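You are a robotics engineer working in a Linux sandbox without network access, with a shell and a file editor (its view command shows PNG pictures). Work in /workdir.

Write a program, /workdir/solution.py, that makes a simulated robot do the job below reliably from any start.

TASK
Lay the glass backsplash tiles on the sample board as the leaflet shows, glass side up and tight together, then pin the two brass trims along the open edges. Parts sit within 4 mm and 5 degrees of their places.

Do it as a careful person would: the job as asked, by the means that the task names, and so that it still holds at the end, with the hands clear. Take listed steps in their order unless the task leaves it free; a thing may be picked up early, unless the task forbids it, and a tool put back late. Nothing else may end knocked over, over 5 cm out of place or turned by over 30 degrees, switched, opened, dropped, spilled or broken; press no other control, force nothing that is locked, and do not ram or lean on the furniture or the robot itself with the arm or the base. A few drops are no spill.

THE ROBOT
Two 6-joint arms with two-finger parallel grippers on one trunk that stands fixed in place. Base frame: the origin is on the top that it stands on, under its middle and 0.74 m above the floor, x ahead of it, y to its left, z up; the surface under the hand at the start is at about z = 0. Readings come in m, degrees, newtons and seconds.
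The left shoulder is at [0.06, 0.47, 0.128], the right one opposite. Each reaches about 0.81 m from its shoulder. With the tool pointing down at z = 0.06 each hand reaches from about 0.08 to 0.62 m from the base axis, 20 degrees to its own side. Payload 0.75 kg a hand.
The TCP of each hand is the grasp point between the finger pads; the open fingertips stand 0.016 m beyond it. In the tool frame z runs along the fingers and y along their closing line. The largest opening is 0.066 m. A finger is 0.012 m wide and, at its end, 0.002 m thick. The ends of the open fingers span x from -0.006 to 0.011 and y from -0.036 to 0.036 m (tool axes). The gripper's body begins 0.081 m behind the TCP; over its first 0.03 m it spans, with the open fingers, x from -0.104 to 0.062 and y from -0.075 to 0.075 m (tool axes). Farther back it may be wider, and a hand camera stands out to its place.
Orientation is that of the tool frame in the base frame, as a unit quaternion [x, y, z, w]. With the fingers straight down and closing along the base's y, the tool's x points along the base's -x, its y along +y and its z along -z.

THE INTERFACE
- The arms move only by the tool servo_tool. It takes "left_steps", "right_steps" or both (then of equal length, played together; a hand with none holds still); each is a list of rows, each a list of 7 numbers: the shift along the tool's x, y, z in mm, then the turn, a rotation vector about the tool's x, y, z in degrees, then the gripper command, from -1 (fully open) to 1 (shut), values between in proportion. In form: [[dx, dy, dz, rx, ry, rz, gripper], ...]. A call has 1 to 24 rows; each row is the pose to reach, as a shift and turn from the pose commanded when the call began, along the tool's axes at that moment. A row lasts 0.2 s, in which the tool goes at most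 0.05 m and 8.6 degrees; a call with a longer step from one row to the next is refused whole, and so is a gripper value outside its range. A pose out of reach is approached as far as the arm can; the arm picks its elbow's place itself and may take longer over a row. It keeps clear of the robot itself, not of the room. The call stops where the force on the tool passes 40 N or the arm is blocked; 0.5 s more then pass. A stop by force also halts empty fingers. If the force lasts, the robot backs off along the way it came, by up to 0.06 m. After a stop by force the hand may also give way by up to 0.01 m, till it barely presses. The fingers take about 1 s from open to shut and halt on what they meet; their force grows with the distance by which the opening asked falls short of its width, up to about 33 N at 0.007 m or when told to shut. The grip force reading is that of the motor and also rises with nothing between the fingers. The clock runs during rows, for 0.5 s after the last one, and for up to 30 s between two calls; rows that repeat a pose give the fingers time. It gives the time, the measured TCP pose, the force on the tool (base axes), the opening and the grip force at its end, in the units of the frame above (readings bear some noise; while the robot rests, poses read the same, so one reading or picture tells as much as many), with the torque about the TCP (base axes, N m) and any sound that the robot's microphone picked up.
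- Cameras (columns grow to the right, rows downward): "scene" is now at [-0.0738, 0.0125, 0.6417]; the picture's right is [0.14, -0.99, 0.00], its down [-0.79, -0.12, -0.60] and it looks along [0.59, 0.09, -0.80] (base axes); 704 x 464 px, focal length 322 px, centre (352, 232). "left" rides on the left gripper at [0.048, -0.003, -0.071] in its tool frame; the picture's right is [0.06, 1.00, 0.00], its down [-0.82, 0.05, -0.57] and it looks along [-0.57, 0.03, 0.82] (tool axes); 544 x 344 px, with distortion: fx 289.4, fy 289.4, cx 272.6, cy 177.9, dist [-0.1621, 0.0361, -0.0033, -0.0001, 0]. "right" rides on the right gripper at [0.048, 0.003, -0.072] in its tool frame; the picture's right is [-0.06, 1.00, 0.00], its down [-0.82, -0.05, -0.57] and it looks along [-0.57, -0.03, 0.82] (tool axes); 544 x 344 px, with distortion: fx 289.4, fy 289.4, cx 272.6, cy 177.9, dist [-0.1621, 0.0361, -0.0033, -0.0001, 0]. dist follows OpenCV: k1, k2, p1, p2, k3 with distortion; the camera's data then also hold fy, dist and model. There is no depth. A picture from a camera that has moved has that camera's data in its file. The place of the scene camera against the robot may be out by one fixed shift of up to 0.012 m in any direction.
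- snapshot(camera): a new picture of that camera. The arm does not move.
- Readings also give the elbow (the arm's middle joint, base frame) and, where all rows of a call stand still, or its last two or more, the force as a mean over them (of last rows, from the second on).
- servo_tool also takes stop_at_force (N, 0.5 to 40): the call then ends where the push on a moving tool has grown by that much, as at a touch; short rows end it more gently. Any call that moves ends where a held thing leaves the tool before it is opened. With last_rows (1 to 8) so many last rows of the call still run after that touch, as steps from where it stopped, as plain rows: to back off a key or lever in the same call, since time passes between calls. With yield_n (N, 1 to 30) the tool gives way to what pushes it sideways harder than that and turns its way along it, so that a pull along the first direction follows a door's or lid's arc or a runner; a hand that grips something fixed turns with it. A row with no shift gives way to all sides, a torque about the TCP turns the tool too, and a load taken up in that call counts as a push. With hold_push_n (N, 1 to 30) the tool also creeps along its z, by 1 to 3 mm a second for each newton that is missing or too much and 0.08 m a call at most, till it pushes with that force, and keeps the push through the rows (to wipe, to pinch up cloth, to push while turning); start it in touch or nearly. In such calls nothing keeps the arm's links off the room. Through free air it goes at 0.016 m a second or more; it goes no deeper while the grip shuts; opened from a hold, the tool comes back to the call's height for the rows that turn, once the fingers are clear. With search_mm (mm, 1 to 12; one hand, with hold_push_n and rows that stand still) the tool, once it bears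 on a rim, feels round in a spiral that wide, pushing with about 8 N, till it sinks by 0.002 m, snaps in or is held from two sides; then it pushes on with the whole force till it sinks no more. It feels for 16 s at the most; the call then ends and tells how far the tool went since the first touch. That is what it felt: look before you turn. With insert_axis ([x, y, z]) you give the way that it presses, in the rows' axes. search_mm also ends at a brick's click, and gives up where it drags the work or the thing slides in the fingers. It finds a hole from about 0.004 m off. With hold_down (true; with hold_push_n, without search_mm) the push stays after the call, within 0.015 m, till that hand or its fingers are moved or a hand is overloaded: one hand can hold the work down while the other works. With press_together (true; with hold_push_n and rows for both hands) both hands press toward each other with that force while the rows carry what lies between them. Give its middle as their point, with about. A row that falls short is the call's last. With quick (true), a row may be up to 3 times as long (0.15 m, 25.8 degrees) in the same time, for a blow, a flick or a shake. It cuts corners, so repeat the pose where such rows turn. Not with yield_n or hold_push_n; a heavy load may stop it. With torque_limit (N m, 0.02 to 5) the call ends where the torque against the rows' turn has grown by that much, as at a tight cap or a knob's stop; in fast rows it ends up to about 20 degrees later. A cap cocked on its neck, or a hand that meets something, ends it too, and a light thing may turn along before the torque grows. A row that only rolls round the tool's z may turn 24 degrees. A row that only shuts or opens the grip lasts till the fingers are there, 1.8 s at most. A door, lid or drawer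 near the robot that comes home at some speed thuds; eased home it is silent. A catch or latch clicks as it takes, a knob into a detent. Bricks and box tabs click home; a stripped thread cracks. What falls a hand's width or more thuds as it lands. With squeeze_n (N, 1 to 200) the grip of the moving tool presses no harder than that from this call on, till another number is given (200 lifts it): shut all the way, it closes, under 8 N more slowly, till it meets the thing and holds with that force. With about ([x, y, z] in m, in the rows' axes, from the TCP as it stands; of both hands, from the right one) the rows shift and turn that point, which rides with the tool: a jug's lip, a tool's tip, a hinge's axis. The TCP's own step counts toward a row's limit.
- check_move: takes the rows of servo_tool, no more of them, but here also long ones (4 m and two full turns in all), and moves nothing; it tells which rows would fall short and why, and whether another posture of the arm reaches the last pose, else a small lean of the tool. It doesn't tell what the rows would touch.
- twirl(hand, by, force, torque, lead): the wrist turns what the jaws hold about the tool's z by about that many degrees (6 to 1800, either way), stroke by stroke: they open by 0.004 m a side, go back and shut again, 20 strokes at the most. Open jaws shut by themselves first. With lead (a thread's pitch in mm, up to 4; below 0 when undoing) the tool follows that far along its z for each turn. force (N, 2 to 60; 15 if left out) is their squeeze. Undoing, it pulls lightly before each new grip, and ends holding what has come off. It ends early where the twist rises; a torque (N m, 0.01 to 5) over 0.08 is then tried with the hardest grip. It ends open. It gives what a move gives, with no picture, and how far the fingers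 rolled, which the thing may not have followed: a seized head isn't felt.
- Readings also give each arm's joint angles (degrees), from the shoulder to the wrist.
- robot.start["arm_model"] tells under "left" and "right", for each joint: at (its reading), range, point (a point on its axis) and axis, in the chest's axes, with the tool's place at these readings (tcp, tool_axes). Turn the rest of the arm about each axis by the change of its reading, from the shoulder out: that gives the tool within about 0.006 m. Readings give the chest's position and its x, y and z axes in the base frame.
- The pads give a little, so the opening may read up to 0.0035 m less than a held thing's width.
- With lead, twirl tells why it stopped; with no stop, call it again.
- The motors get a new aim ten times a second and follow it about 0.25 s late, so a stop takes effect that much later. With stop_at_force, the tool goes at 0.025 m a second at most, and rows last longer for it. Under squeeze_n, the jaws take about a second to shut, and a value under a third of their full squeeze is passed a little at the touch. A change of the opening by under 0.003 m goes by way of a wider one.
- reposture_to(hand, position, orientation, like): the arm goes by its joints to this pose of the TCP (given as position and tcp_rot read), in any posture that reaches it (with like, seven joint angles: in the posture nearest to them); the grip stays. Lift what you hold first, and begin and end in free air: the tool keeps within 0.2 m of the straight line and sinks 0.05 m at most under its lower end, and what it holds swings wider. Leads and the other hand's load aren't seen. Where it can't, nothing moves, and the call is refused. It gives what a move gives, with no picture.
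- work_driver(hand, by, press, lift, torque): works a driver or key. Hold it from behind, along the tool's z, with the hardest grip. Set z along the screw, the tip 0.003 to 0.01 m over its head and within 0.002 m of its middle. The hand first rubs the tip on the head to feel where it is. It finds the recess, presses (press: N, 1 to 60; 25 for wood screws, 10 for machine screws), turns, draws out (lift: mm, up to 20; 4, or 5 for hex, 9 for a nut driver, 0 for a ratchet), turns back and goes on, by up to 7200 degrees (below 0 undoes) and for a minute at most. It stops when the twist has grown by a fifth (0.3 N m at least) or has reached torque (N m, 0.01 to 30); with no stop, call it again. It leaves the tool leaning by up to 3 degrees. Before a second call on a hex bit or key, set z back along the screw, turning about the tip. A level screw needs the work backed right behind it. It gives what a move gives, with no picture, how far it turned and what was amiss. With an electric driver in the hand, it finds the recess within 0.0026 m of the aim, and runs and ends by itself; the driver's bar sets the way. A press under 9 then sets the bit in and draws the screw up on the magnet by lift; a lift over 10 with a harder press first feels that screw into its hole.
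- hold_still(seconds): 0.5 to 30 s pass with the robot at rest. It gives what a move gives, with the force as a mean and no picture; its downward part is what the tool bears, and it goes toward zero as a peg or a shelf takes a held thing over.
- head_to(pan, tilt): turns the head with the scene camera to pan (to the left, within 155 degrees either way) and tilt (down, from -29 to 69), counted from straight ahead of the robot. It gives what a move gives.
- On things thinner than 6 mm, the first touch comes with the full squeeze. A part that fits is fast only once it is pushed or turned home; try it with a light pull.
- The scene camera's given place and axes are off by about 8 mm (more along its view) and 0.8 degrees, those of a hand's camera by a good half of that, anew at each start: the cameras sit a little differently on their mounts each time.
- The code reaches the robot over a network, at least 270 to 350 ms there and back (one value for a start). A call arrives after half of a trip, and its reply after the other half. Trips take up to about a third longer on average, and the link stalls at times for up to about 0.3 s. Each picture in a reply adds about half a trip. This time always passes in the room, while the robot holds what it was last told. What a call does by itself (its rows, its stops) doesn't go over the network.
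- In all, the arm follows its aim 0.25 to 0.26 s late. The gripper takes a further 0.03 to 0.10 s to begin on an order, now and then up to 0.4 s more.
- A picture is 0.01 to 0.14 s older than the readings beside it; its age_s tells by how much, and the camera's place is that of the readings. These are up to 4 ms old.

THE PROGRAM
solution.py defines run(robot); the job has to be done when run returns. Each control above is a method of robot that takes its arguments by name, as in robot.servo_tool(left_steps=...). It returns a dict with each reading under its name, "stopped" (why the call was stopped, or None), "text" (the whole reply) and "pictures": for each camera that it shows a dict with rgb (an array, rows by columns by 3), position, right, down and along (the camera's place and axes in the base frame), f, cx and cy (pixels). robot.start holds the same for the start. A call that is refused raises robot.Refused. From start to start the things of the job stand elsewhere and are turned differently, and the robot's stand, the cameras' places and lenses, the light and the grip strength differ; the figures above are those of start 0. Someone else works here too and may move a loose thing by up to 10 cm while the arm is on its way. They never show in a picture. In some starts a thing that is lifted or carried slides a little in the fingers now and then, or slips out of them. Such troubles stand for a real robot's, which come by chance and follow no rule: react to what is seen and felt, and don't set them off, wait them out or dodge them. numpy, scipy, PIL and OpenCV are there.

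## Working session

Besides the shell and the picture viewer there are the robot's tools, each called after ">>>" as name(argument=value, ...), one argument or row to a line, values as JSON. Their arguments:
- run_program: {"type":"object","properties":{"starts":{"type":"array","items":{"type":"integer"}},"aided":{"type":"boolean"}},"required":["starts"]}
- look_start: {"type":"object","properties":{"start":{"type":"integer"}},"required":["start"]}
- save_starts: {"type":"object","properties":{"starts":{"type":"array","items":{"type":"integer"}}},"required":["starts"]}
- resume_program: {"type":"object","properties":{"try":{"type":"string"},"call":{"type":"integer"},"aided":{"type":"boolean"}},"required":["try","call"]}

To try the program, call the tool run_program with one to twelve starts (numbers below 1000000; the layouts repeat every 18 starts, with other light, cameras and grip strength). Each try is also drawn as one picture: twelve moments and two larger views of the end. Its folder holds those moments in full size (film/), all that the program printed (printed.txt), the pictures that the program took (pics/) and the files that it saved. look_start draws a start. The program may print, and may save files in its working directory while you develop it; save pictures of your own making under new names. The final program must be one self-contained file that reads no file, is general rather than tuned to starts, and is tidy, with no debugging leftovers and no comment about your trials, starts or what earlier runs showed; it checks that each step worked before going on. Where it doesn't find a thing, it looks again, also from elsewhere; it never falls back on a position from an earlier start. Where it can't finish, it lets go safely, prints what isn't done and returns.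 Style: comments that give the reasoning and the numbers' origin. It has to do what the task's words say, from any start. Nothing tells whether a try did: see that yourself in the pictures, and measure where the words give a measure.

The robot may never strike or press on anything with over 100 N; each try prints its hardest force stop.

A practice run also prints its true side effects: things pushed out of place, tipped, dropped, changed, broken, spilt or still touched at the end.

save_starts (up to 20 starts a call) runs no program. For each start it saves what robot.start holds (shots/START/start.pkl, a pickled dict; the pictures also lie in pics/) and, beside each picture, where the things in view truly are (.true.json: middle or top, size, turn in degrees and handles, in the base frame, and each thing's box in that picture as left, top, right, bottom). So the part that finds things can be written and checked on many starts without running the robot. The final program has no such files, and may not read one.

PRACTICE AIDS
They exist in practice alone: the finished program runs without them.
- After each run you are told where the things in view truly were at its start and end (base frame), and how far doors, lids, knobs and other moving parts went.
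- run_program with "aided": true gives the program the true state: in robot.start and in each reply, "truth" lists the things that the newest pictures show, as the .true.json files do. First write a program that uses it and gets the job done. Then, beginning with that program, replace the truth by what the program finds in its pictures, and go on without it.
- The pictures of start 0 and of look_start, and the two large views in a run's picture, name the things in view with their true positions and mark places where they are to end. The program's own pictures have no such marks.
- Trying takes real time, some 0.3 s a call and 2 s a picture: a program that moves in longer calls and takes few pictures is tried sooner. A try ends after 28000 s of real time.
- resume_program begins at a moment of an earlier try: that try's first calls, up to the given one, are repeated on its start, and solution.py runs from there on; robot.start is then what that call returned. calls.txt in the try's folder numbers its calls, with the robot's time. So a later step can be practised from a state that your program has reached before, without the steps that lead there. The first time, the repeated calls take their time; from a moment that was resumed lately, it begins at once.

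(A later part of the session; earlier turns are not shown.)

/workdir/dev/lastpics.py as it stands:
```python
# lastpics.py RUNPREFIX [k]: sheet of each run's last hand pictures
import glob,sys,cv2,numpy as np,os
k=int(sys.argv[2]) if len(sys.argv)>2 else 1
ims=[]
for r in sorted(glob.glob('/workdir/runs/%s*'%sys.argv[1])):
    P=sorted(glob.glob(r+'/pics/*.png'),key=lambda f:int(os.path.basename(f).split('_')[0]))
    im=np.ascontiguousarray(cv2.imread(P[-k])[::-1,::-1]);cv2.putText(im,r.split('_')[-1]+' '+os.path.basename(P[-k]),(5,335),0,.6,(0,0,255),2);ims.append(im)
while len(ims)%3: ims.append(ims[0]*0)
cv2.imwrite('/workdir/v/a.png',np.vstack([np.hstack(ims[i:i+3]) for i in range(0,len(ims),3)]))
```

>>> run_program(
  starts=[112,113,114,115,116,117,118,119,120,121,122,123],
)

```text
start 112: the program ran to its end; ended at 1200 s after 644 calls; force stops 0; side effects: none; picture: runs/039_start112/film.png
truly, at the start (base frame, m): sample board middle [0.302, 0.061, 0.017], turned -98.0 degrees; green tile middle [0.464, 0.527, 0.026], turned -81.0 degrees; green tile middle [0.385, 0.514, 0.026], turned -81.0 degrees; green half tile middle [0.404, 0.396, 0.026], turned -81.0 degrees; blue mosaic strip middle [0.275, -0.199, 0.026], turned -91.0 degrees; white half tile middle [0.325, 0.384, 0.026], turned -81.0 degrees; white tile middle [0.34, -0.198, 0.026], turned -91.0 degrees; white tile middle [0.306, 0.502, 0.026], turned -81.0 degrees; green tile middle [0.155, -0.194, 0.026], turned -91.0 degrees; teal tile middle [0.227, 0.49, 0.026], turned -81.0 degrees; long brass trim middle [0.237, -0.351, 0.028], turned -1.0 degrees; trim board middle [0.239, -0.251, 0.015], turned -91.0 degrees; leaflet middle [0.574, 0.092, 0.133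], turned -90.0 degrees; tile board middle [0.363, 0.465, 0.011], turned -81.0 degrees
truly, at the end (base frame, m): sample board middle [0.302, 0.061, 0.017], turned -98.0 degrees; green tile middle [0.376, 0.035, 0.024], turned -98.0 degrees; green tile middle [0.391, 0.134, 0.024], turned -98.0 degrees; green half tile middle [0.366, -0.038, 0.024], turned 172.0 degrees; blue mosaic strip middle [0.353, 0.127, 0.024], turned -98.0 degrees; blue mosaic strip middle [0.334, 0.004, 0.024], turned -98.0 degrees; white half tile middle [0.321, 0.169, 0.024], turned 172.0 degrees; white tile middle [0.296, -0.003, 0.024], turned -98.0 degrees; white tile middle [0.31, 0.096, 0.024], turned 82.0 degrees; green tile middle [0.268, 0.152, 0.024], turned -98.0 degrees; teal tile middle [0.254, 0.053, 0.024], turned 82.0 degrees; teal half tile middle [0.243, -0.021, 0.024], turned 172.0 degrees; short brass trim middle [0.293, -0.061, 0.023], turned -8.0 degrees; long brass trim middle [0.226, 0.088, 0.023], turned -98.0 degrees; tile board middle [0.363, 0.465, 0.011], turned -81.0 degrees; trim board middle [0.239, -0.25, 0.015], turned -91.0 degrees

start 113: the program ran to its end; ended at 1209 s after 535 calls; force stops 0; side effects: none; picture: runs/039_start113/film.png
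truly, at the start (base frame, m): sample board middle [0.351, 0.095, 0.017], turned -86.0 degrees; green tile middle [0.423, 0.536, 0.026], turned -100.0 degrees; green half tile middle [0.403, 0.417, 0.026], turned -100.0 degrees; blue mosaic strip middle [0.299, -0.212, 0.026], turned -95.0 degrees; blue mosaic strip middle [0.354, -0.217, 0.026], turned -95.0 degrees; white half tile middle [0.324, 0.431, 0.026], turned -100.0 degrees; white tile middle [0.419, -0.219, 0.026], turned -95.0 degrees; white tile middle [0.345, 0.549, 0.026], turned -100.0 degrees; green tile middle [0.234, -0.204, 0.026], turned -95.0 degrees; teal tile middle [0.266, 0.563, 0.026], turned -100.0 degrees; short brass trim middle [0.31, -0.316, 0.028], turned -5.0 degrees; long brass trim middle [0.156, -0.139, 0.012], turned 76.0 degrees; trim board middle [0.314, -0.266, 0.015], turned -95.0 degrees; leaflet middle [0.599, 0.115, 0.133], turned -90.0 degrees; tile board middle [0.386, 0.497, 0.011], turned -100.0 degrees
truly, at the end (base frame, m): sample board middle [0.351, 0.095, 0.017], turned -86.0 degrees; green tile middle [0.429, 0.086, 0.024], turned 94.0 degrees; green tile middle [0.423, 0.185, 0.024], turned 94.0 degrees; green half tile middle [0.434, 0.012, 0.024], turned -176.0 degrees; blue mosaic strip middle [0.394, 0.046, 0.024], turned -86.0 degrees; blue mosaic strip middle [0.386, 0.171, 0.024], turned -86.0 degrees; white half tile middle [0.347, 0.206, 0.024], turned -176.0 degrees; white tile middle [0.352, 0.131, 0.024], turned -86.0 degrees; white tile middle [0.358, 0.032, 0.024], turned 94.0 degrees; green tile middle [0.299, 0.178, 0.024], turned -86.0 degrees; teal tile middle [0.305, 0.078, 0.024], turned 94.0 degrees; teal half tile middle [0.31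, 0.004, 0.024], turned -176.0 degrees; short brass trim middle [0.367, -0.026, 0.023], turned 4.0 degrees; long brass trim middle [0.271, 0.106, 0.023], turned -86.0 degrees; tile board middle [0.386, 0.497, 0.011], turned -100.0 degrees; trim board middle [0.314, -0.266, 0.015], turned -95.0 degrees

start 114: the program ran to its end; ended at 1394 s after 581 calls; force stops 0; side effects: none; picture: runs/039_start114/film.png
truly, at the start (base frame, m): sample board middle [0.379, 0.07, 0.017], turned -6.0 degrees; green tile middle [0.416, 0.479, 0.026], turned -100.0 degrees; green half tile middle [0.395, 0.361, 0.026], turned -100.0 degrees; blue mosaic strip middle [0.326, -0.239, 0.026], turned -89.0 degrees; blue mosaic strip middle [0.381, -0.238, 0.026], turned -89.0 degrees; white half tile middle [0.316, 0.375, 0.026], turned -100.0 degrees; white tile middle [0.445, -0.234, 0.026], turned -89.0 degrees; white tile middle [0.338, 0.493, 0.026], turned -100.0 degrees; teal tile middle [0.259, 0.507, 0.026], turned -100.0 degrees; teal half tile middle [0.474, 0.346, 0.026], turned -100.0 degrees; short brass trim middle [0.347, -0.34, 0.028], turned 1.0 degrees; long brass trim middle [0.385, -0.459, 0.019], turned 145.0 degrees; trim board middle [0.346, -0.29, 0.015], turned -89.0 degrees; leaflet middle [0.673, 0.074, 0.133], turned -89.0 degrees; tile board middle [0.379, 0.44, 0.011], turned -100.0 degrees
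truly, at the end (base frame, m): sample board middle [0.379, 0.07, 0.017], turned -6.0 degrees; green tile middle [0.401, 0.146, 0.024], turned 174.0 degrees; green half tile middle [0.475, 0.138, 0.024], turned -96.0 degrees; blue mosaic strip middle [0.435, 0.105, 0.024], turned -6.0 degrees; white tile middle [0.443, 0.067, 0.024], turned 174.0 degrees; teal tile middle [0.389, 0.023, 0.024], turned -6.0 degrees; teal half tile middle [0.463, 0.015, 0.024], turned -6.0 degrees; short brass trim middle [0.501, 0.067, 0.023], turned -96.0 degrees; long brass trim middle [0.355, -0.007, 0.023], turned 174.0 degrees; tile board middle [0.379, 0.44, 0.011], turned -100.0 degrees; trim board middle [0.346, -0.29, 0.015], turned -89.0 degrees; round vase middle [0.65, -0.56, 0.095], turned 110.0 degrees
Trouble: the right arm stopped in row 9 (right hand): the held thing left the tool; the commanded pose is now the measured one

start 115: the program ran to its end; ended at 1192 s after 579 calls; force stops 0; side effects: none; picture: runs/039_start115/film.png
truly, at the start (base frame, m): sample board middle [0.305, 0.076, 0.017], turned 9.0 degrees; green tile middle [0.547, 0.458, 0.026], turned -93.0 degrees; green tile middle [0.467, 0.463, 0.026], turned -93.0 degrees; green half tile middle [0.46, 0.344, 0.026], turned -93.0 degrees; blue mosaic strip middle [0.316, -0.188, 0.026], turned -88.0 degrees; blue mosaic strip middle [0.371, -0.186, 0.026], turned -88.0 degrees; white half tile middle [0.38, 0.348, 0.026], turned -93.0 degrees; white tile middle [0.435, -0.181, 0.026], turned -88.0 degrees; white tile middle [0.388, 0.468, 0.026], turned -93.0 degrees; green tile middle [0.251, -0.188, 0.026], turned -88.0 degrees; teal tile middle [0.308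, 0.473, 0.026], turned -93.0 degrees; teal half tile middle [0.54, 0.339, 0.026], turned -93.0 degrees; short brass trim middle [0.352, -0.311, 0.026], turned -178.0 degrees; long brass trim middle [0.28, -0.405, 0.019], turned -29.0 degrees; trim board middle [0.338, -0.24, 0.015], turned -88.0 degrees; tile board middle [0.435, 0.42, 0.011], turned -93.0 degrees
truly, at the end (base frame, m): sample board middle [0.305, 0.076, 0.017], turned 9.0 degrees; green tile middle [0.307, 0.155, 0.024], turned -171.0 degrees; green tile middle [0.208, 0.14, 0.024], turned -171.0 degrees; green half tile middle [0.38, 0.167, 0.024], turned -81.0 degrees; blue mosaic strip middle [0.349, 0.125, 0.024], turned 9.0 degrees; blue mosaic strip middle [0.226, 0.105, 0.024], turned 9.0 degrees; white half tile middle [0.195, 0.063, 0.024], turned -81.0 degrees; white tile middle [0.367, 0.09, 0.024], turned -171.0 degrees; white tile middle [0.269, 0.074, 0.024], turned -171.0 degrees; green tile middle [0.228, 0.017, 0.024], turned -171.0 degrees; teal tile middle [0.326, 0.033, 0.024], turned 9.0 degrees; teal half tile middle [0.4, 0.045, 0.024], turned -81.0 degrees; short brass trim middle [0.423, 0.104, 0.023], turned 99.0 degrees; long brass trim middle [0.301, -0.005, 0.023], turned 9.0 degrees; tile board middle [0.435, 0.42, 0.011], turned -93.0 degrees; trim board middle [0.338, -0.24, 0.015], turned -88.0 degrees

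start 116: the program ran to its end; ended at 1127 s after 573 calls; force stops 0; side effects: none; picture: runs/039_start116/film.png
truly, at the start (base frame, m): sample board middle [0.33, -0.065, 0.017], turned -90.0 degrees; green tile middle [0.437, 0.334, 0.026], turned -105.0 degrees; green tile middle [0.36, 0.355, 0.026], turned -105.0 degrees; green half tile middle [0.328, 0.24, 0.026], turned -105.0 degrees; blue mosaic strip middle [0.32, -0.329, 0.026], turned -92.0 degrees; blue mosaic strip middle [0.375, -0.331, 0.026], turned -92.0 degrees; white half tile middle [0.25, 0.261, 0.026], turned -105.0 degrees; white tile middle [0.44, -0.33, 0.026], turned -92.0 degrees; white tile middle [0.282, 0.377, 0.026], turned -105.0 degrees; green tile middle [0.255, -0.323, 0.026], turned -92.0 degrees; teal tile middle [0.205, 0.398, 0.026], turned -105.0 degrees; teal half tile middle [0.405, 0.218, 0.026], turned -105.0 degrees; short brass trim middle [0.336, -0.431, 0.028], turned -2.0 degrees; long brass trim middle [0.268, -0.514, 0.019], turned 25.0 degrees; trim board middle [0.338, -0.381, 0.015], turned -92.0 degrees; tile board middle [0.319, 0.32, 0.011], turned -105.0 degrees
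truly, at the end (base frame, m): sample board middle [0.33, -0.065, 0.017], turned -90.0 degrees; green tile middle [0.283, 0.021, 0.024], turned -90.0 degrees; green tile middle [0.407, 0.021, 0.024], turned -90.0 degrees; green half tile middle [0.408, -0.153, 0.024], turned -180.0 degrees; blue mosaic strip middle [0.37, 0.008, 0.024], turned -90.0 degrees; blue mosaic strip middle [0.37, -0.116, 0.024], turned -90.0 degrees; white tile middle [0.333, -0.029, 0.024], turned -90.0 degrees; white tile middle [0.333, -0.129, 0.024], turned -90.0 degrees; teal tile middle [0.284, -0.079, 0.024], turned 90.0 degrees; teal half tile middle [0.284, -0.154, 0.024], turned -180.0 degrees; short brass trim middle [0.339, -0.186, 0.023], turned 0.0 degrees; long brass trim middle [0.251, -0.049, 0.023], turned 90.0 degrees; trim board middle [0.338, -0.381, 0.015], turned -92.0 degrees; tile board middle [0.319, 0.32, 0.011], turned -105.0 degrees; round vase middle [0.6, -0.66, 0.095], turned 110.0 degrees

start 117: the program ran to its end; ended at 1102 s after 487 calls; force stops 0; side effects: none; picture: runs/039_start117/film.png
truly, at the start (base frame, m): sample board middle [0.344, 0.001, 0.017], turned 175.0 degrees; green tile middle [0.427, 0.37, 0.026], turned -79.0 degrees; green tile middle [0.349, 0.354, 0.026], turned -79.0 degrees; green half tile middle [0.372, 0.237, 0.026], turned -79.0 degrees; blue mosaic strip middle [0.288, -0.242, 0.026], turned -89.0 degrees; blue mosaic strip middle [0.343, -0.241, 0.026], turned -89.0 degrees; white half tile middle [0.294, 0.221, 0.026], turned -79.0 degrees; white tile middle [0.408, -0.236, 0.026], turned -89.0 degrees; white tile middle [0.27, 0.338, 0.026], turned -79.0 degrees; green tile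 middle [0.223, -0.241, 0.026], turned -89.0 degrees; teal half tile middle [0.451, 0.252, 0.026], turned -79.0 degrees; short brass trim middle [0.31, -0.344, 0.028], turned 1.0 degrees; long brass trim middle [0.341, -0.447, 0.012], turned 6.0 degrees; trim board middle [0.309, -0.294, 0.015], turned -89.0 degrees; tile board middle [0.328, 0.304, 0.011], turned -79.0 degrees; leaflet middle [0.655, -0.083, 0.133], turned -94.0 degrees
truly, at the end (base frame, m): sample board middle [0.344, 0.0, 0.017], turned 176.0 degrees; green tile middle [0.432, 0.039, 0.024], turned -4.0 degrees; green tile middle [0.323, -0.076, 0.024], turned 176.0 degrees; green half tile middle [0.249, -0.071, 0.024], turned 176.0 degrees; blue mosaic strip middle [0.289, -0.037, 0.024], turned 176.0 degrees; blue mosaic strip middle [0.413, -0.046, 0.024], turned -4.0 degrees; white half tile middle [0.453, -0.012, 0.024], turned 176.0 degrees; white tile middle [0.28, 0.001, 0.024], turned 176.0 degrees; white tile middle [0.379, -0.006, 0.024], turned 176.0 degrees; green tile middle [0.423, -0.084, 0.024], turned 176.0 degrees; teal tile middle [0.333, 0.048, 0.024], turned -4.0 degrees; teal half tile middle [0.258, 0.053, 0.024], turned -94.0 degrees; short brass trim middle [0.222, 0.0, 0.023], turned 86.0 degrees; long brass trim middle [0.365, 0.078, 0.023], turned 176.0 degrees; tile board middle [0.328, 0.304, 0.011], turned -79.0 degrees; trim board middle [0.309, -0.293, 0.015], turned -89.0 degrees
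Trouble: the long brass trim is no longer at [ 0.333 -0.449  0.006]

start 118: the program ran to its end; ended at 1306 s after 571 calls; force stops 0; side effects: none; picture: runs/039_start118/film.png
truly, at the start (base frame, m): sample board middle [0.409, 0.051, 0.017], turned -86.0 degrees; green tile middle [0.533, 0.494, 0.026], turned -88.0 degrees; green tile middle [0.453, 0.49, 0.026], turned -88.0 degrees; green half tile middle [0.459, 0.37, 0.026], turned -88.0 degrees; blue mosaic strip middle [0.35, -0.203, 0.026], turned -90.0 degrees; blue mosaic strip middle [0.405, -0.203, 0.026], turned -90.0 degrees; white half tile middle [0.379, 0.367, 0.026], turned -88.0 degrees; white tile middle [0.47, -0.2, 0.026], turned -90.0 degrees; white tile middle [0.374, 0.487, 0.026], turned -88.0 degrees; green tile middle [0.285, -0.2, 0.026], turned -90.0 degrees; teal tile middle [0.294, 0.483, 0.026], turned -88.0 degrees; short brass trim middle [0.302, -0.393, 0.012], turned -5.0 degrees; long brass trim middle [0.195, -0.13, 0.012], turned 74.0 degrees; trim board middle [0.37, -0.255, 0.015], turned -90.0 degrees; leaflet middle [0.672, 0.045, 0.133], turned -89.0 degrees; tile board middle [0.425, 0.444, 0.011], turned -88.0 degrees
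truly, at the end (base frame, m): sample board middle [0.409, 0.051, 0.017], turned -86.0 degrees; green tile middle [0.488, 0.043, 0.024], turned -86.0 degrees; green tile middle [0.48, 0.142, 0.024], turned 94.0 degrees; green half tile middle [0.493, -0.032, 0.024], turned -86.0 degrees; blue mosaic strip middle [0.453, 0.003, 0.024], turned 94.0 degrees; white tile middle [0.417, -0.012, 0.024], turned -86.0 degrees; white tile middle [0.41, 0.087, 0.024], turned 94.0 degrees; teal tile middle [0.364, 0.033, 0.024], turned 95.0 degrees; teal half tile middle [0.37, -0.041, 0.024], turned -175.0 degrees; short brass trim middle [0.427, -0.07, 0.023], turned 4.0 degrees; long brass trim middle [0.329, 0.061, 0.023], turned -86.0 degrees; tile board middle [0.425, 0.444, 0.011], turned -88.0 degrees; trim board middle [0.37, -0.255, 0.015], turned -90.0 degrees; round vase middle [0.65, -0.56, 0.095], turned 110.0 degrees; scroll arm middle [0.275, 0.338, -0.231], turned -90.0 degrees; scroll arm middle [0.175, 0.338, -0.231], turned -90.0 degrees
Trouble: the right arm stopped in row 14 (right hand): the held thing left the tool; the commanded pose is now the measured one
Trouble: the left arm stopped in row 9 (left hand): the held thing left the tool; the commanded pose is now the measured one

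start 119: the program ran to its end; ended at 1076 s after 498 calls; force stops 0; side effects: none; picture: runs/039_start119/film.png
truly, at the start (base frame, m): sample board middle [0.322, 0.055, 0.017], turned -85.0 degrees; green tile middle [0.467, 0.498, 0.026], turned -79.0 degrees; green tile middle [0.389, 0.482, 0.026], turned -79.0 degrees; green half tile middle [0.412, 0.364, 0.026], turned -79.0 degrees; blue mosaic strip middle [0.354, -0.221, 0.026], turned -92.0 degrees; blue mosaic strip middle [0.409, -0.223, 0.026], turned -92.0 degrees; white half tile middle [0.333, 0.349, 0.026], turned -79.0 degrees; white tile middle [0.474, -0.223, 0.026], turned -92.0 degrees; white tile middle [0.31, 0.467, 0.026], turned -79.0 degrees; green tile middle [0.289, -0.216, 0.026], turned -92.0 degrees; teal tile middle [0.232, 0.451, 0.026], turned -79.0 degrees; teal half tile middle [0.49, 0.38, 0.026], turned -79.0 degrees; short brass trim middle [0.371, -0.324, 0.028], turned -2.0 degrees; long brass trim middle [0.311, -0.433, 0.019], turned -30.0 degrees; trim board middle [0.372, -0.274, 0.015], turned -92.0 degrees; tile board middle [0.368, 0.432, 0.011], turned -79.0 degrees
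truly, at the end (base frame, m): sample board middle [0.323, 0.055, 0.017], turned -85.0 degrees; green tile middle [0.401, 0.047, 0.024], turned -85.0 degrees; green tile middle [0.393, 0.146, 0.024], turned -85.0 degrees; green half tile middle [0.407, -0.027, 0.024], turned -175.0 degrees; blue mosaic strip middle [0.367, 0.007, 0.024], turned -85.0 degrees; blue mosaic strip middle [0.357, 0.131, 0.024], turned -85.0 degrees; white half tile middle [0.317, 0.165, 0.024], turned -175.0 degrees; white tile middle [0.331, -0.009, 0.024], turned -85.0 degrees; white tile middle [0.323, 0.091, 0.024], turned -85.0 degrees; green tile middle [0.269, 0.136, 0.024], turned 95.0 degrees; teal tile middle [0.278, 0.037, 0.024], turned -85.0 degrees; teal half tile middle [0.284, -0.038, 0.024], turned -85.0 degrees; short brass trim middle [0.342, -0.066, 0.023], turned 5.0 degrees; long brass trim middle [0.243, 0.064, 0.023], turned 95.0 degrees; tile board middle [0.368, 0.432, 0.011], turned -79.0 degrees; trim board middle [0.372, -0.274, 0.015], turned -92.0 degrees

start 120: the program ran to its end; ended at 1329 s after 801 calls; force stops 0; side effects: none; picture: runs/039_start120/film.png
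truly, at the start (base frame, m): sample board middle [0.302, 0.106, 0.017], turned -4.0 degrees; green tile middle [0.459, 0.454, 0.026], turned -85.0 degrees; green tile middle [0.379, 0.447, 0.026], turned -85.0 degrees; green half tile middle [0.389, 0.327, 0.026], turned -85.0 degrees; blue mosaic strip middle [0.318, -0.209, 0.026], turned -93.0 degrees; blue mosaic strip middle [0.373, -0.212, 0.026], turned -93.0 degrees; white half tile middle [0.309, 0.321, 0.026], turned -85.0 degrees; white tile middle [0.438, -0.212, 0.026], turned -93.0 degrees; white tile middle [0.299, 0.44, 0.026], turned -85.0 degrees; green tile middle [0.253, -0.202, 0.026], turned -93.0 degrees; teal half tile middle [0.469, 0.334, 0.026], turned -85.0 degrees; short brass trim middle [0.332, -0.312, 0.028], turned -3.0 degrees; long brass trim middle [0.374, -0.435, 0.019], turned -144.0 degrees; tile board middle [0.353, 0.4, 0.011], turned -85.0 degrees; trim board middle [0.335, -0.262, 0.015], turned -93.0 degrees; leaflet middle [0.668, 0.071, 0.133], turned -91.0 degrees
truly, at the end (base frame, m): sample board middle [0.302, 0.106, 0.017], turned -4.0 degrees; green tile middle [0.322, 0.183, 0.024], turned -4.0 degrees; green half tile middle [0.397, 0.177, 0.024], turned -94.0 degrees; blue mosaic strip middle [0.357, 0.143, 0.024], turned 176.0 degrees; white tile middle [0.366, 0.105, 0.024], turned 176.0 degrees; teal tile middle [0.313, 0.059, 0.024], turned 176.0 degrees; teal half tile middle [0.387, 0.054, 0.024], turned -94.0 degrees; short brass trim middle [0.424, 0.106, 0.023], turned -94.0 degrees; long brass trim middle [0.281, 0.029, 0.023], turned 176.0 degrees; tile board middle [0.353, 0.4, 0.011], turned -85.0 degrees; trim board middle [0.335, -0.262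, 0.015], turned -93.0 degrees; round vase middle [0.65, -0.56, 0.095], turned 110.0 degrees; scroll arm middle [0.275, 0.338, -0.231], turned -90.0 degrees; scroll arm middle [0.375, 0.338, -0.231], turned -90.0 degrees; scroll arm middle [0.175, 0.338, -0.231], turned -90.0 degrees
Trouble: the right arm stopped in row 13 (right hand): the held thing left the tool; the commanded pose is now the measured one

start 121: the program ran to its end; ended at 1314 s after 760 calls; force stops 0; side effects: none; picture: runs/039_start121/film.png
truly, at the start (base frame, m): sample board middle [0.288, 0.045, 0.017], turned 88.0 degrees; green tile middle [0.451, 0.469, 0.026], turned -96.0 degrees; green tile middle [0.371, 0.477, 0.026], turned -96.0 degrees; green half tile middle [0.36, 0.358, 0.026], turned -96.0 degrees; blue mosaic strip middle [0.293, -0.233, 0.026], turned -81.0 degrees; blue mosaic strip middle [0.348, -0.225, 0.026], turned -81.0 degrees; white half tile middle [0.28, 0.365, 0.026], turned -96.0 degrees; white tile middle [0.412, -0.212, 0.026], turned -81.0 degrees; white tile middle [0.292, 0.485, 0.026], turned -96.0 degrees; short brass trim middle [0.342, -0.461, 0.012], turned 153.0 degrees; long brass trim middle [0.336, -0.38, 0.028], turned 9.0 degrees; trim board middle [0.321, -0.281, 0.015], turned -81.0 degrees; leaflet middle [0.623, 0.043, 0.133], turned -93.0 degrees; tile board middle [0.337, 0.435, 0.011], turned -96.0 degrees
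truly, at the end (base frame, m): sample board middle [0.288, 0.045, 0.017], turned 88.0 degrees; green tile middle [0.331, -0.042, 0.024], turned 87.0 degrees; white half tile middle [0.28, -0.065, 0.024], turned -2.0 degrees; white tile middle [0.287, 0.109, 0.024], turned -92.0 degrees; white tile middle [0.283, 0.009, 0.024], turned 88.0 degrees; teal tile middle [0.336, 0.057, 0.024], turned -93.0 degrees; teal half tile middle [0.339, 0.132, 0.024], turned -93.0 degrees; short brass trim middle [0.284, 0.167, 0.023], turned -2.0 degrees; long brass trim middle [0.366, 0.026, 0.023], turned 87.0 degrees; tile board middle [0.337, 0.435, 0.011], turned -96.0 degrees; trim board middle [0.321, -0.281, 0.015], turned -81.0 degrees; round vase middle [0.6, -0.56, 0.095], turned 110.0 degrees; scroll arm middle [0.125, 0.338, -0.231], turned -90.0 degrees
Trouble: the left arm stopped in row 21 (left hand): the held thing left the tool; the commanded pose is now the measured one
Trouble: the left arm fell short of its goal
Trouble: no hand can bring the teal tile to its place

start 122: the program ran to its end; ended at 1292 s after 834 calls; force stops 0; side effects: none; picture: runs/039_start122/film.png
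truly, at the start (base frame, m): sample board middle [0.251, 0.063, 0.017], turned -166.0 degrees; green tile middle [0.553, 0.454, 0.026], turned -92.0 degrees; green tile middle [0.473, 0.458, 0.026], turned -92.0 degrees; green half tile middle [0.468, 0.338, 0.026], turned -92.0 degrees; blue mosaic strip middle [0.301, -0.215, 0.026], turned -78.0 degrees; blue mosaic strip middle [0.355, -0.204, 0.026], turned -78.0 degrees; white half tile middle [0.388, 0.341, 0.026], turned -92.0 degrees; white tile middle [0.418, -0.187, 0.026], turned -78.0 degrees; white tile middle [0.393, 0.461, 0.026], turned -92.0 degrees; green tile middle [0.237, -0.227, 0.026], turned -78.0 degrees; teal tile middle [0.313, 0.465, 0.026], turned -92.0 degrees; teal half tile middle [0.548, 0.335, 0.026], turned -92.0 degrees; short brass trim middle [0.343, -0.311, 0.028], turned 12.0 degrees; long brass trim middle [0.353, -0.36, 0.028], turned 12.0 degrees; trim board middle [0.332, -0.262, 0.015], turned -78.0 degrees; leaflet middle [0.64, 0.025, 0.133], turned -93.0 degrees
truly, at the end (base frame, m): sample board middle [0.251, 0.063, 0.017], turned -166.0 degrees; green tile middle [0.323, 0.128, 0.024], turned -166.0 degrees; green tile middle [0.353, 0.008, 0.024], turned 14.0 degrees; green half tile middle [0.184, -0.034, 0.024], turned 104.0 degrees; blue mosaic strip middle [0.211, 0.011, 0.024], turned -166.0 degrees; blue mosaic strip middle [0.332, 0.041, 0.024], turned 14.0 degrees; white half tile middle [0.359, 0.086, 0.024], turned -76.0 degrees; white tile middle [0.19, 0.044, 0.024], turned -166.0 degrees; white tile middle [0.287, 0.068, 0.024], turned -166.0 degrees; green tile middle [0.256, -0.016, 0.024], turned -166.0 degrees; teal tile middle [0.226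, 0.104, 0.024], turned -166.0 degrees; teal half tile middle [0.154, 0.086, 0.024], turned -166.0 degrees; short brass trim middle [0.135, 0.025, 0.023], turned 104.0 degrees; long brass trim middle [0.247, 0.144, 0.023], turned 14.0 degrees; tile board middle [0.441, 0.414, 0.011], turned -92.0 degrees; trim board middle [0.332, -0.262, 0.015], turned -78.0 degrees

start 123: the program ran to its end; ended at 1710 s after 753 calls; force stops 0; side effects: none; picture: runs/039_start123/film.png
truly, at the start (base frame, m): sample board middle [0.371, 0.106, 0.017], turned 90.0 degrees; green tile middle [0.573, 0.51, 0.026], turned -90.0 degrees; green tile middle [0.493, 0.51, 0.026], turned -90.0 degrees; green half tile middle [0.493, 0.39, 0.026], turned -90.0 degrees; blue mosaic strip middle [0.373, -0.188, 0.026], turned -94.0 degrees; blue mosaic strip middle [0.428, -0.192, 0.026], turned -94.0 degrees; white half tile middle [0.413, 0.391, 0.026], turned -90.0 degrees; white tile middle [0.493, -0.194, 0.026], turned -94.0 degrees; white tile middle [0.413, 0.511, 0.026], turned -90.0 degrees; green tile middle [0.309, -0.18, 0.026], turned -94.0 degrees; teal tile middle [0.333, 0.511, 0.026], turned -90.0 degrees; teal half tile middle [0.573, 0.39, 0.026], turned -90.0 degrees; short brass trim middle [0.386, -0.291, 0.028], turned -4.0 degrees; long brass trim middle [0.408, -0.414, 0.014], turned -160.0 degrees; trim board middle [0.389, -0.242, 0.015], turned -94.0 degrees; tile board middle [0.463, 0.466, 0.011], turned -90.0 degrees
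truly, at the end (base frame, m): sample board middle [0.371, 0.106, 0.017], turned 90.0 degrees; green tile middle [0.293, 0.12, 0.024], turned 90.0 degrees; green tile middle [0.293, 0.021, 0.024], turned 90.0 degrees; green half tile middle [0.293, 0.195, 0.024], turned -90.0 degrees; blue mosaic strip middle [0.33, 0.033, 0.024], turned -90.0 degrees; blue mosaic strip middle [0.33, 0.158, 0.024], turned -90.0 degrees; white half tile middle [0.367, -0.004, 0.024], turned -180.0 degrees; white tile middle [0.367, 0.17, 0.024], turned -90.0 degrees; white tile middle [0.367, 0.07, 0.024], turned 90.0 degrees; green tile middle [0.417, 0.021, 0.024], turned 90.0 degrees; teal tile middle [0.417, 0.12, 0.024], turned 90.0 degrees; teal half tile middle [0.417, 0.195, 0.024], turned 0.0 degrees; short brass trim middle [0.362, 0.227, 0.023], turned -180.0 degrees; long brass trim middle [0.449, 0.09, 0.023], turned -90.0 degrees; tile board middle [0.463, 0.466, 0.011], turned -90.0 degrees; trim board middle [0.389, -0.242, 0.015], turned -94.0 degrees
Trouble: the right arm stopped in row 9 (right hand): the held thing left the tool; the commanded pose is now the measured one
Trouble: the left arm stopped in row 9 (left hand): the held thing left the tool; the commanded pose is now the measured one
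Trouble: the fingers shut to 0 mm on the long brass trim
Trouble: the fingers shut to 0 mm on the long brass trim
Trouble: the fingers shut to 0 mm on the long brass trim
Trouble: the fingers shut to 0 mm on the long brass trim
Trouble: the fingers shut to 0 mm on the long brass trim
Trouble: the fingers shut to 0 mm on the long brass trim
```

```bash
cd /workdir; export OMP_NUM_THREADS=1; timeout 100 python3 dev/lastpics.py 039; cat dev/pics.py | head -20; cat dev/rep.py | head -40; ls runs/039_start123/pics | grep png | tail -75 | tr '\n' ' '; tail -5 runs/039_start123/calls.txt
```

```text
# pics.py RUN lo hi [cols] [scale]: sheet of a run's saved pictures numbered lo..hi
import glob,sys,cv2,numpy as np,os
r=glob.glob('/workdir/runs/*'+sys.argv[1])[-1];lo,hi=int(sys.argv[2]),int(sys.argv[3]);cols=int(sys.argv[4]) if len(sys.argv)>4 else 3;s=float(sys.argv[5]) if len(sys.argv)>5 else 1
n=lambda f:int(os.path.basename(f).split('_')[0]);ims=[]
for f in sorted(glob.glob(r+'/pics/*.png'),key=n):
    if lo<=n(f)<=hi and 'scene' not in f:
        im=cv2.resize(np.ascontiguousarray(cv2.imread(f)[::-1,::-1]),None,fx=s,fy=s,interpolation=cv2.INTER_AREA);cv2.putText(im,os.path.basename(f)[:-4],(5,im.shape[0]-8),0,.6,(0,0,255),2);ims.append(im)
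while len(ims)%cols: ims.append(ims[0]*0)
cv2.imwrite('/workdir/v/a.png',np.vstack([np.hstack(ims[i:i+cols]) for i in range(0,len(ims),cols)]));print(len(ims))
# rep.py: rebuilds a Job's calibration from a tidy run's saved pictures
exec(open('/workdir/dev/t.py').read())
class R:
    def __init__(s,run):
        s.dir=glob.glob('/workdir/runs/*'+run)[-1];n=lambda f:int(os.path.basename(f).split('_')[0])
        s.files={n(f):f for f in sorted(glob.glob(s.dir+'/pics/*.png'),key=n) if 'scene' not in f and n(f)>0};s.ids=sorted(s.files)
        s.arms={}
        for side in SIDES:
            a=Arm.__new__(Arm);a.side=side;a.offsets=np.zeros(6);a.mount=given_mount(side);a.cast=None;a.gap=FULL_GAP;a.load=None;a.robot=s;a.time=0;s.arms[side]=a
        cache=s.dir+'/cal.pkl' if os.access(s.dir,os.W_OK) else '/workdir/v/cal_%s.pkl'%run
        if os.path.exists(cache):
            d,s.board=pickle.load(open(cache,'rb'))
            for k in d: s.arms[k].__dict__.update(d[k])
            return
        for i in s.ids[:2]: s.i=i;print('mount',find_mount(s.arm(i)))
        cal=Calibration();near=None;greys={k:[] for k in SIDES}
        for i in s.ids[2:16]:
            a=s.arm(i);p=s.pic(i);f=find_board(p,board_shape(),near=near)
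            if f and cal.learn(a,f):
                near=cal.board();greys[a.side].append(p.hues_at(apply(f.pose,outline_points(.24,.17))))
                for each,o in zip(s.arms.values(),cal.state[:12].reshape(2,6)): each.offsets=o.copy()
        for k in SIDES: s.arms[k].cast=np.median(np.concatenate(greys[k]),0);print(k,len(greys[k]),s.arms[k].offsets/DEG)
        s.board=near;pickle.dump(({k:dict(offsets=a.offsets,mount=a.mount,cast=a.cast) for k,a in s.arms.items()},near),open(cache,'wb'))
    def arm(s,i): return s.arms['left' if 'left' in os.path.basename(s.files[i]) else 'right']
    def snapshot(s,camera):
        f=s.files[s.i];d=json.load(open(f[:-3]+'json'));d['rgb']=cv2.imread(f)[...,::-1].copy();return {'pictures':{camera:d}}
    def pic(s,i,gap=FULL_GAP):
        s.i=i;a=s.arm(i);a.gap=gap;return a.picture()
    def job(s,laid):
        j=Job.__new__(Job);j.room=Room();j.room.put_leaflet_behind(s.board);j.board=Thing(s.board,LEFT_OVER);j.laid=(sum(ROWS,[])+TRIMS)[:laid];j.loose=[];j.lost={};j.trays=[];j.arms=list(s.arms.values());j.parked=set()
        j.locate_board=lambda:None;return j
    def feed(s,j,ids):
        it=iter(ids);j.views=lambda *a,**k:[(None,None)]*len(ids);j.look=lambda *a:s.pic(next(it))
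def desc(p): return '%s %s roll/pitch %s rank %s ex %s'%(p.kind.name,to_step(level(p.pose))*U,np.round([math.atan2(p.pose[2,1],p.pose[2,2])/DEG,math.asin(p.pose[2,0])/DEG]),np.round(p.rank,2),p.examined)
582_left.png 590_left.png 592_left.png 594_left.png 597_left.png 599_left.png 603_left.png 605_left.png 607_left.png 613_left.png 615_left.png 617_left.png 619_left.png 621_left.png 623_left.png 629_left.png 631_left.png 633_left.png 636_left.png 639_left.png 642_left.png 644_left.png 646_left.png 648_left.png 650_left.png 656_left.png 658_left.png 660_left.png 663_left.png 665_left.png 670_left.png 672_left.png 674_left.png 678_left.png 680_left.png 683_left.png 685_left.png 687_left.png 693_left.png 695_left.png 697_left.png 699_left.png 702_left.png 704_left.png 707_left.png 709_left.png 711_left.png 713_left.png 719_left.png 721_left.png 723_left.png 726_left.png 728_left.png 731_left.png 733_left.png 738_left.png 740_left.png 742_left.png 744_left.png 747_left.png 752_right.png 754_right.png 756_right.png 761_right.png 763_left.png 765_left.png 773_left.png 777_left.png 779_left.png 781_left.png 788_left.png 795_left.png 806_left.png 808_left.png 813_left.png 749 1700.2 s snapshot
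750 1704.8 s servo_tool
751 1706.5 s servo_tool
752 1708.2 s servo_tool
753 1709.8 s servo_tool
```

```bash
cd /workdir; ls; cmp solution.py old/solution_039.py && echo same; wc solution.py
```

```text
__pycache__
build.sh
dev
old
pics
runs
shots
solution.py
src
start0
v
same
  2506  16753 129964 solution.py
```

View /workdir/v/a.png

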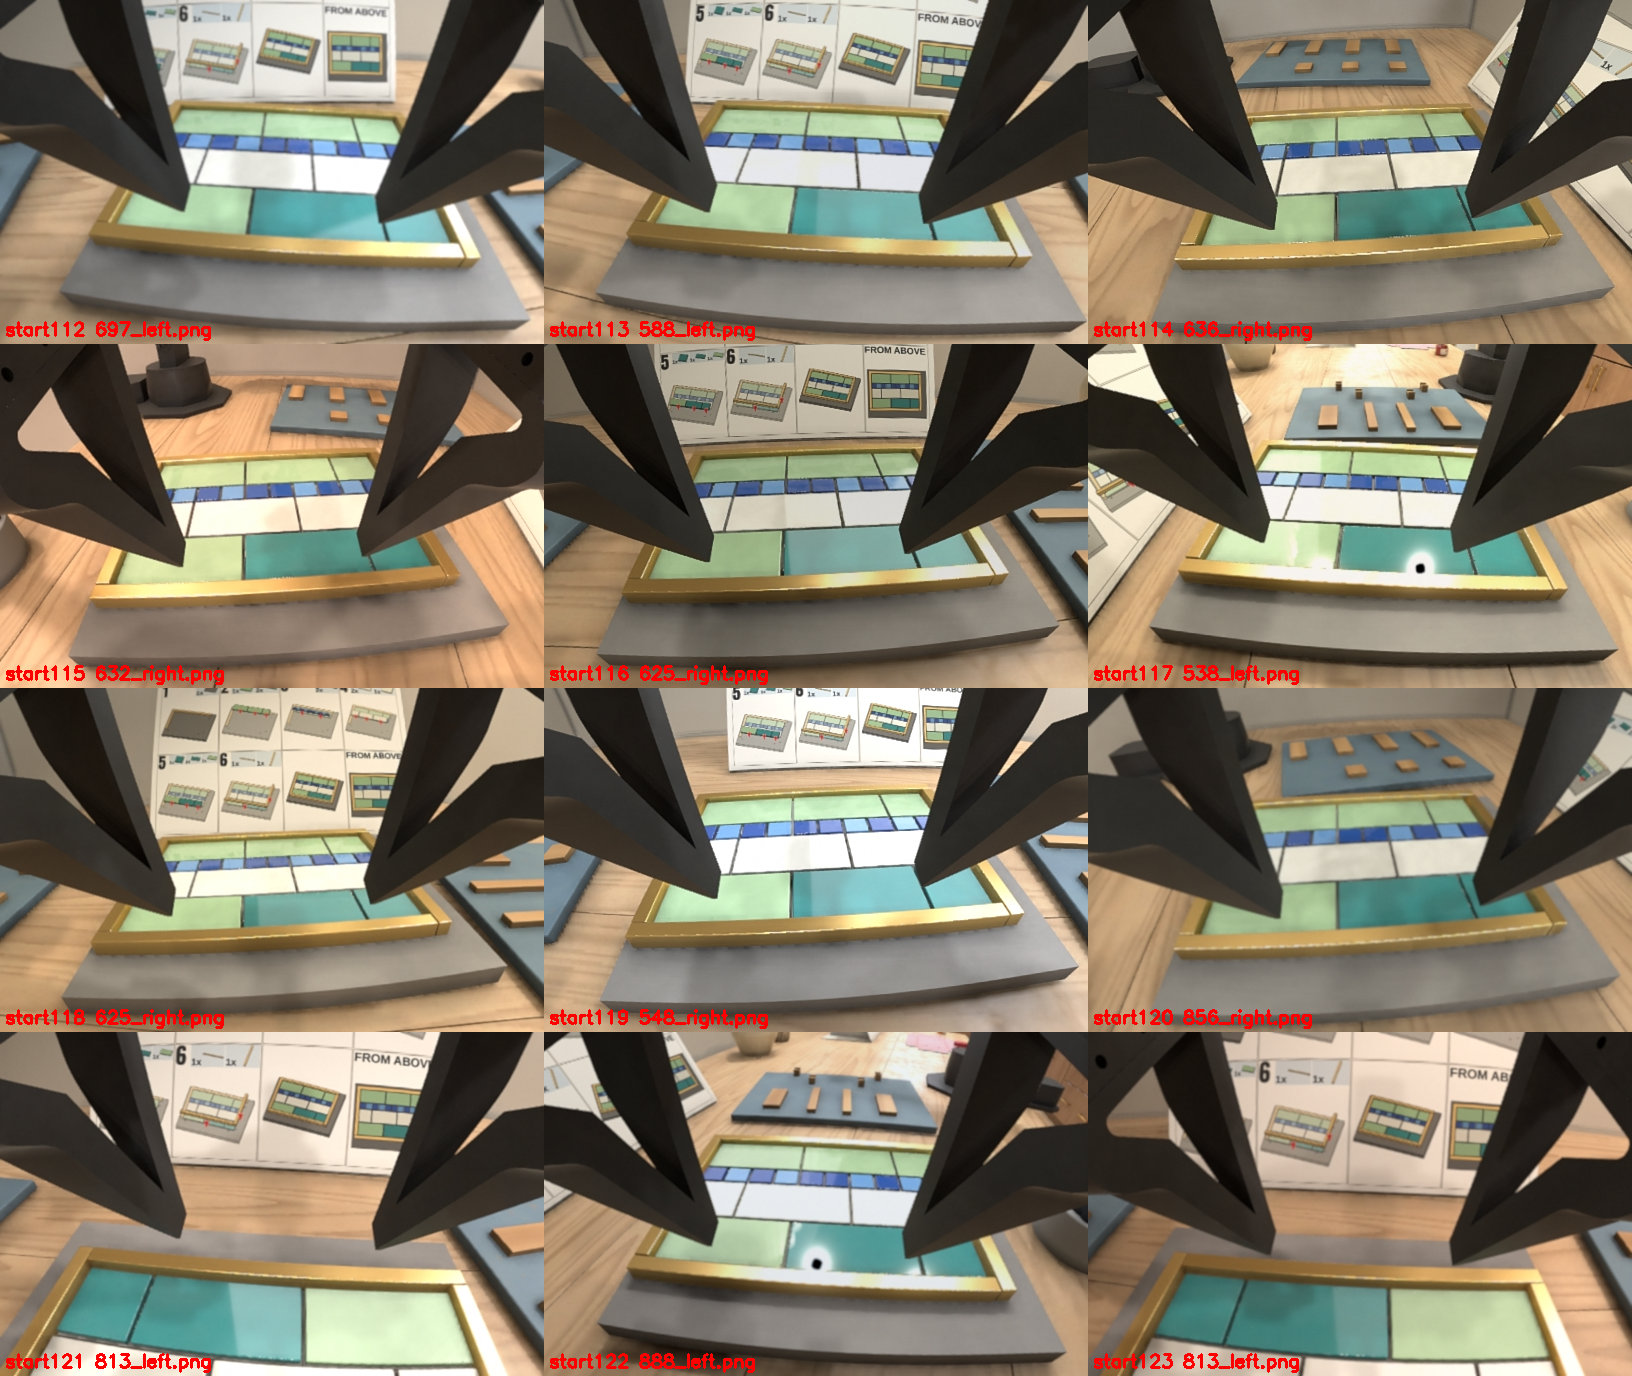

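```bash
cd /workdir; ls runs | tail -15; ls runs/039_start123 runs/039_start123/film; cat runs/039_start123/printed.txt | tail -40; ls src dev; wc -l src/*
```

```text
038_start22
038_start3
038_start6
039_start112
039_start113
039_start114
039_start115
039_start116
039_start117
039_start118
039_start119
039_start120
039_start121
039_start122
039_start123
runs/039_start123:
calls.txt
film
film.png
pics
printed.txt
solution.py

runs/039_start123/film:
00_0s.png
01_55s.png
02_96s.png
03_162s.png
04_259s.png
05_408s.png
06_562s.png
07_777s.png
08_962s.png
09_1199s.png
10_1410s.png
11_1710s.png
Trouble: the right arm stopped in row 9 (right hand): the held thing left the tool; the commanded pose is now the measured one
Trouble: the left arm stopped in row 9 (left hand): the held thing left the tool; the commanded pose is now the measured one
Trouble: the fingers shut to 0 mm on the long brass trim
Trouble: the fingers shut to 0 mm on the long brass trim
Trouble: the fingers shut to 0 mm on the long brass trim
Trouble: the fingers shut to 0 mm on the long brass trim
Trouble: the fingers shut to 0 mm on the long brass trim
Trouble: the fingers shut to 0 mm on the long brass trim
dev:
an1.py
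an2.py
an3.py
an4.py
an5.py
an6.py
an7.py
an8.py
bg.py
boardfit.pkl
drops.py
e1.py
e2.py
e3.py
e4.py
e5.py
e6.py
e7.py
ed.py
ehead.py
explib.py
feas.py
final.py
fingerfit.pkl
intr.py
jm.py
jm2.py
jm3.py
kin0.py
lastpics.py
lay.py
lint.py
mkset.py
mosaic.py
moved.py
nearfit.py
nearfit2.py
nearfit3.py
nearfit4.py
pics.py
plot.py
pushes.py
rep.py
seqs.py
show.py
stiff.py
stops.py
t.py
tb1.py
tcol.py
tcol2.py
tfollow.py
thand.py
thand2.py
tilegeo.py
tneg.py
tp1.py
tplan.py
tplan2.py
tscan.py
tseat.py
ttray.py
ttrim.py
ttum.py
ttum2.py
ttum3.py
view.py
vis0.py
wall.py
x_after.py
x_drag.py
x_drop.py
x_exam.py
x_near.py
x_near2.py
x_probe.py
x_rec.py
x_stiff.py
x_teal.py
x_trim1.py
x_white.py
zoom.py

src:
debug.py
p1_geometry.py
p2_vision.py
p3_arm.py
p4_things.py
p5_plan.py
p6_bench.py
p7_job.py
p8_trim.py
p9_run.py
   153 src/debug.py
   307 src/p1_geometry.py
   493 src/p2_vision.py
   188 src/p3_arm.py
   307 src/p4_things.py
   334 src/p5_plan.py
   298 src/p6_bench.py
   364 src/p7_job.py
   150 src/p8_trim.py
    65 src/p9_run.py
  2659 total
```

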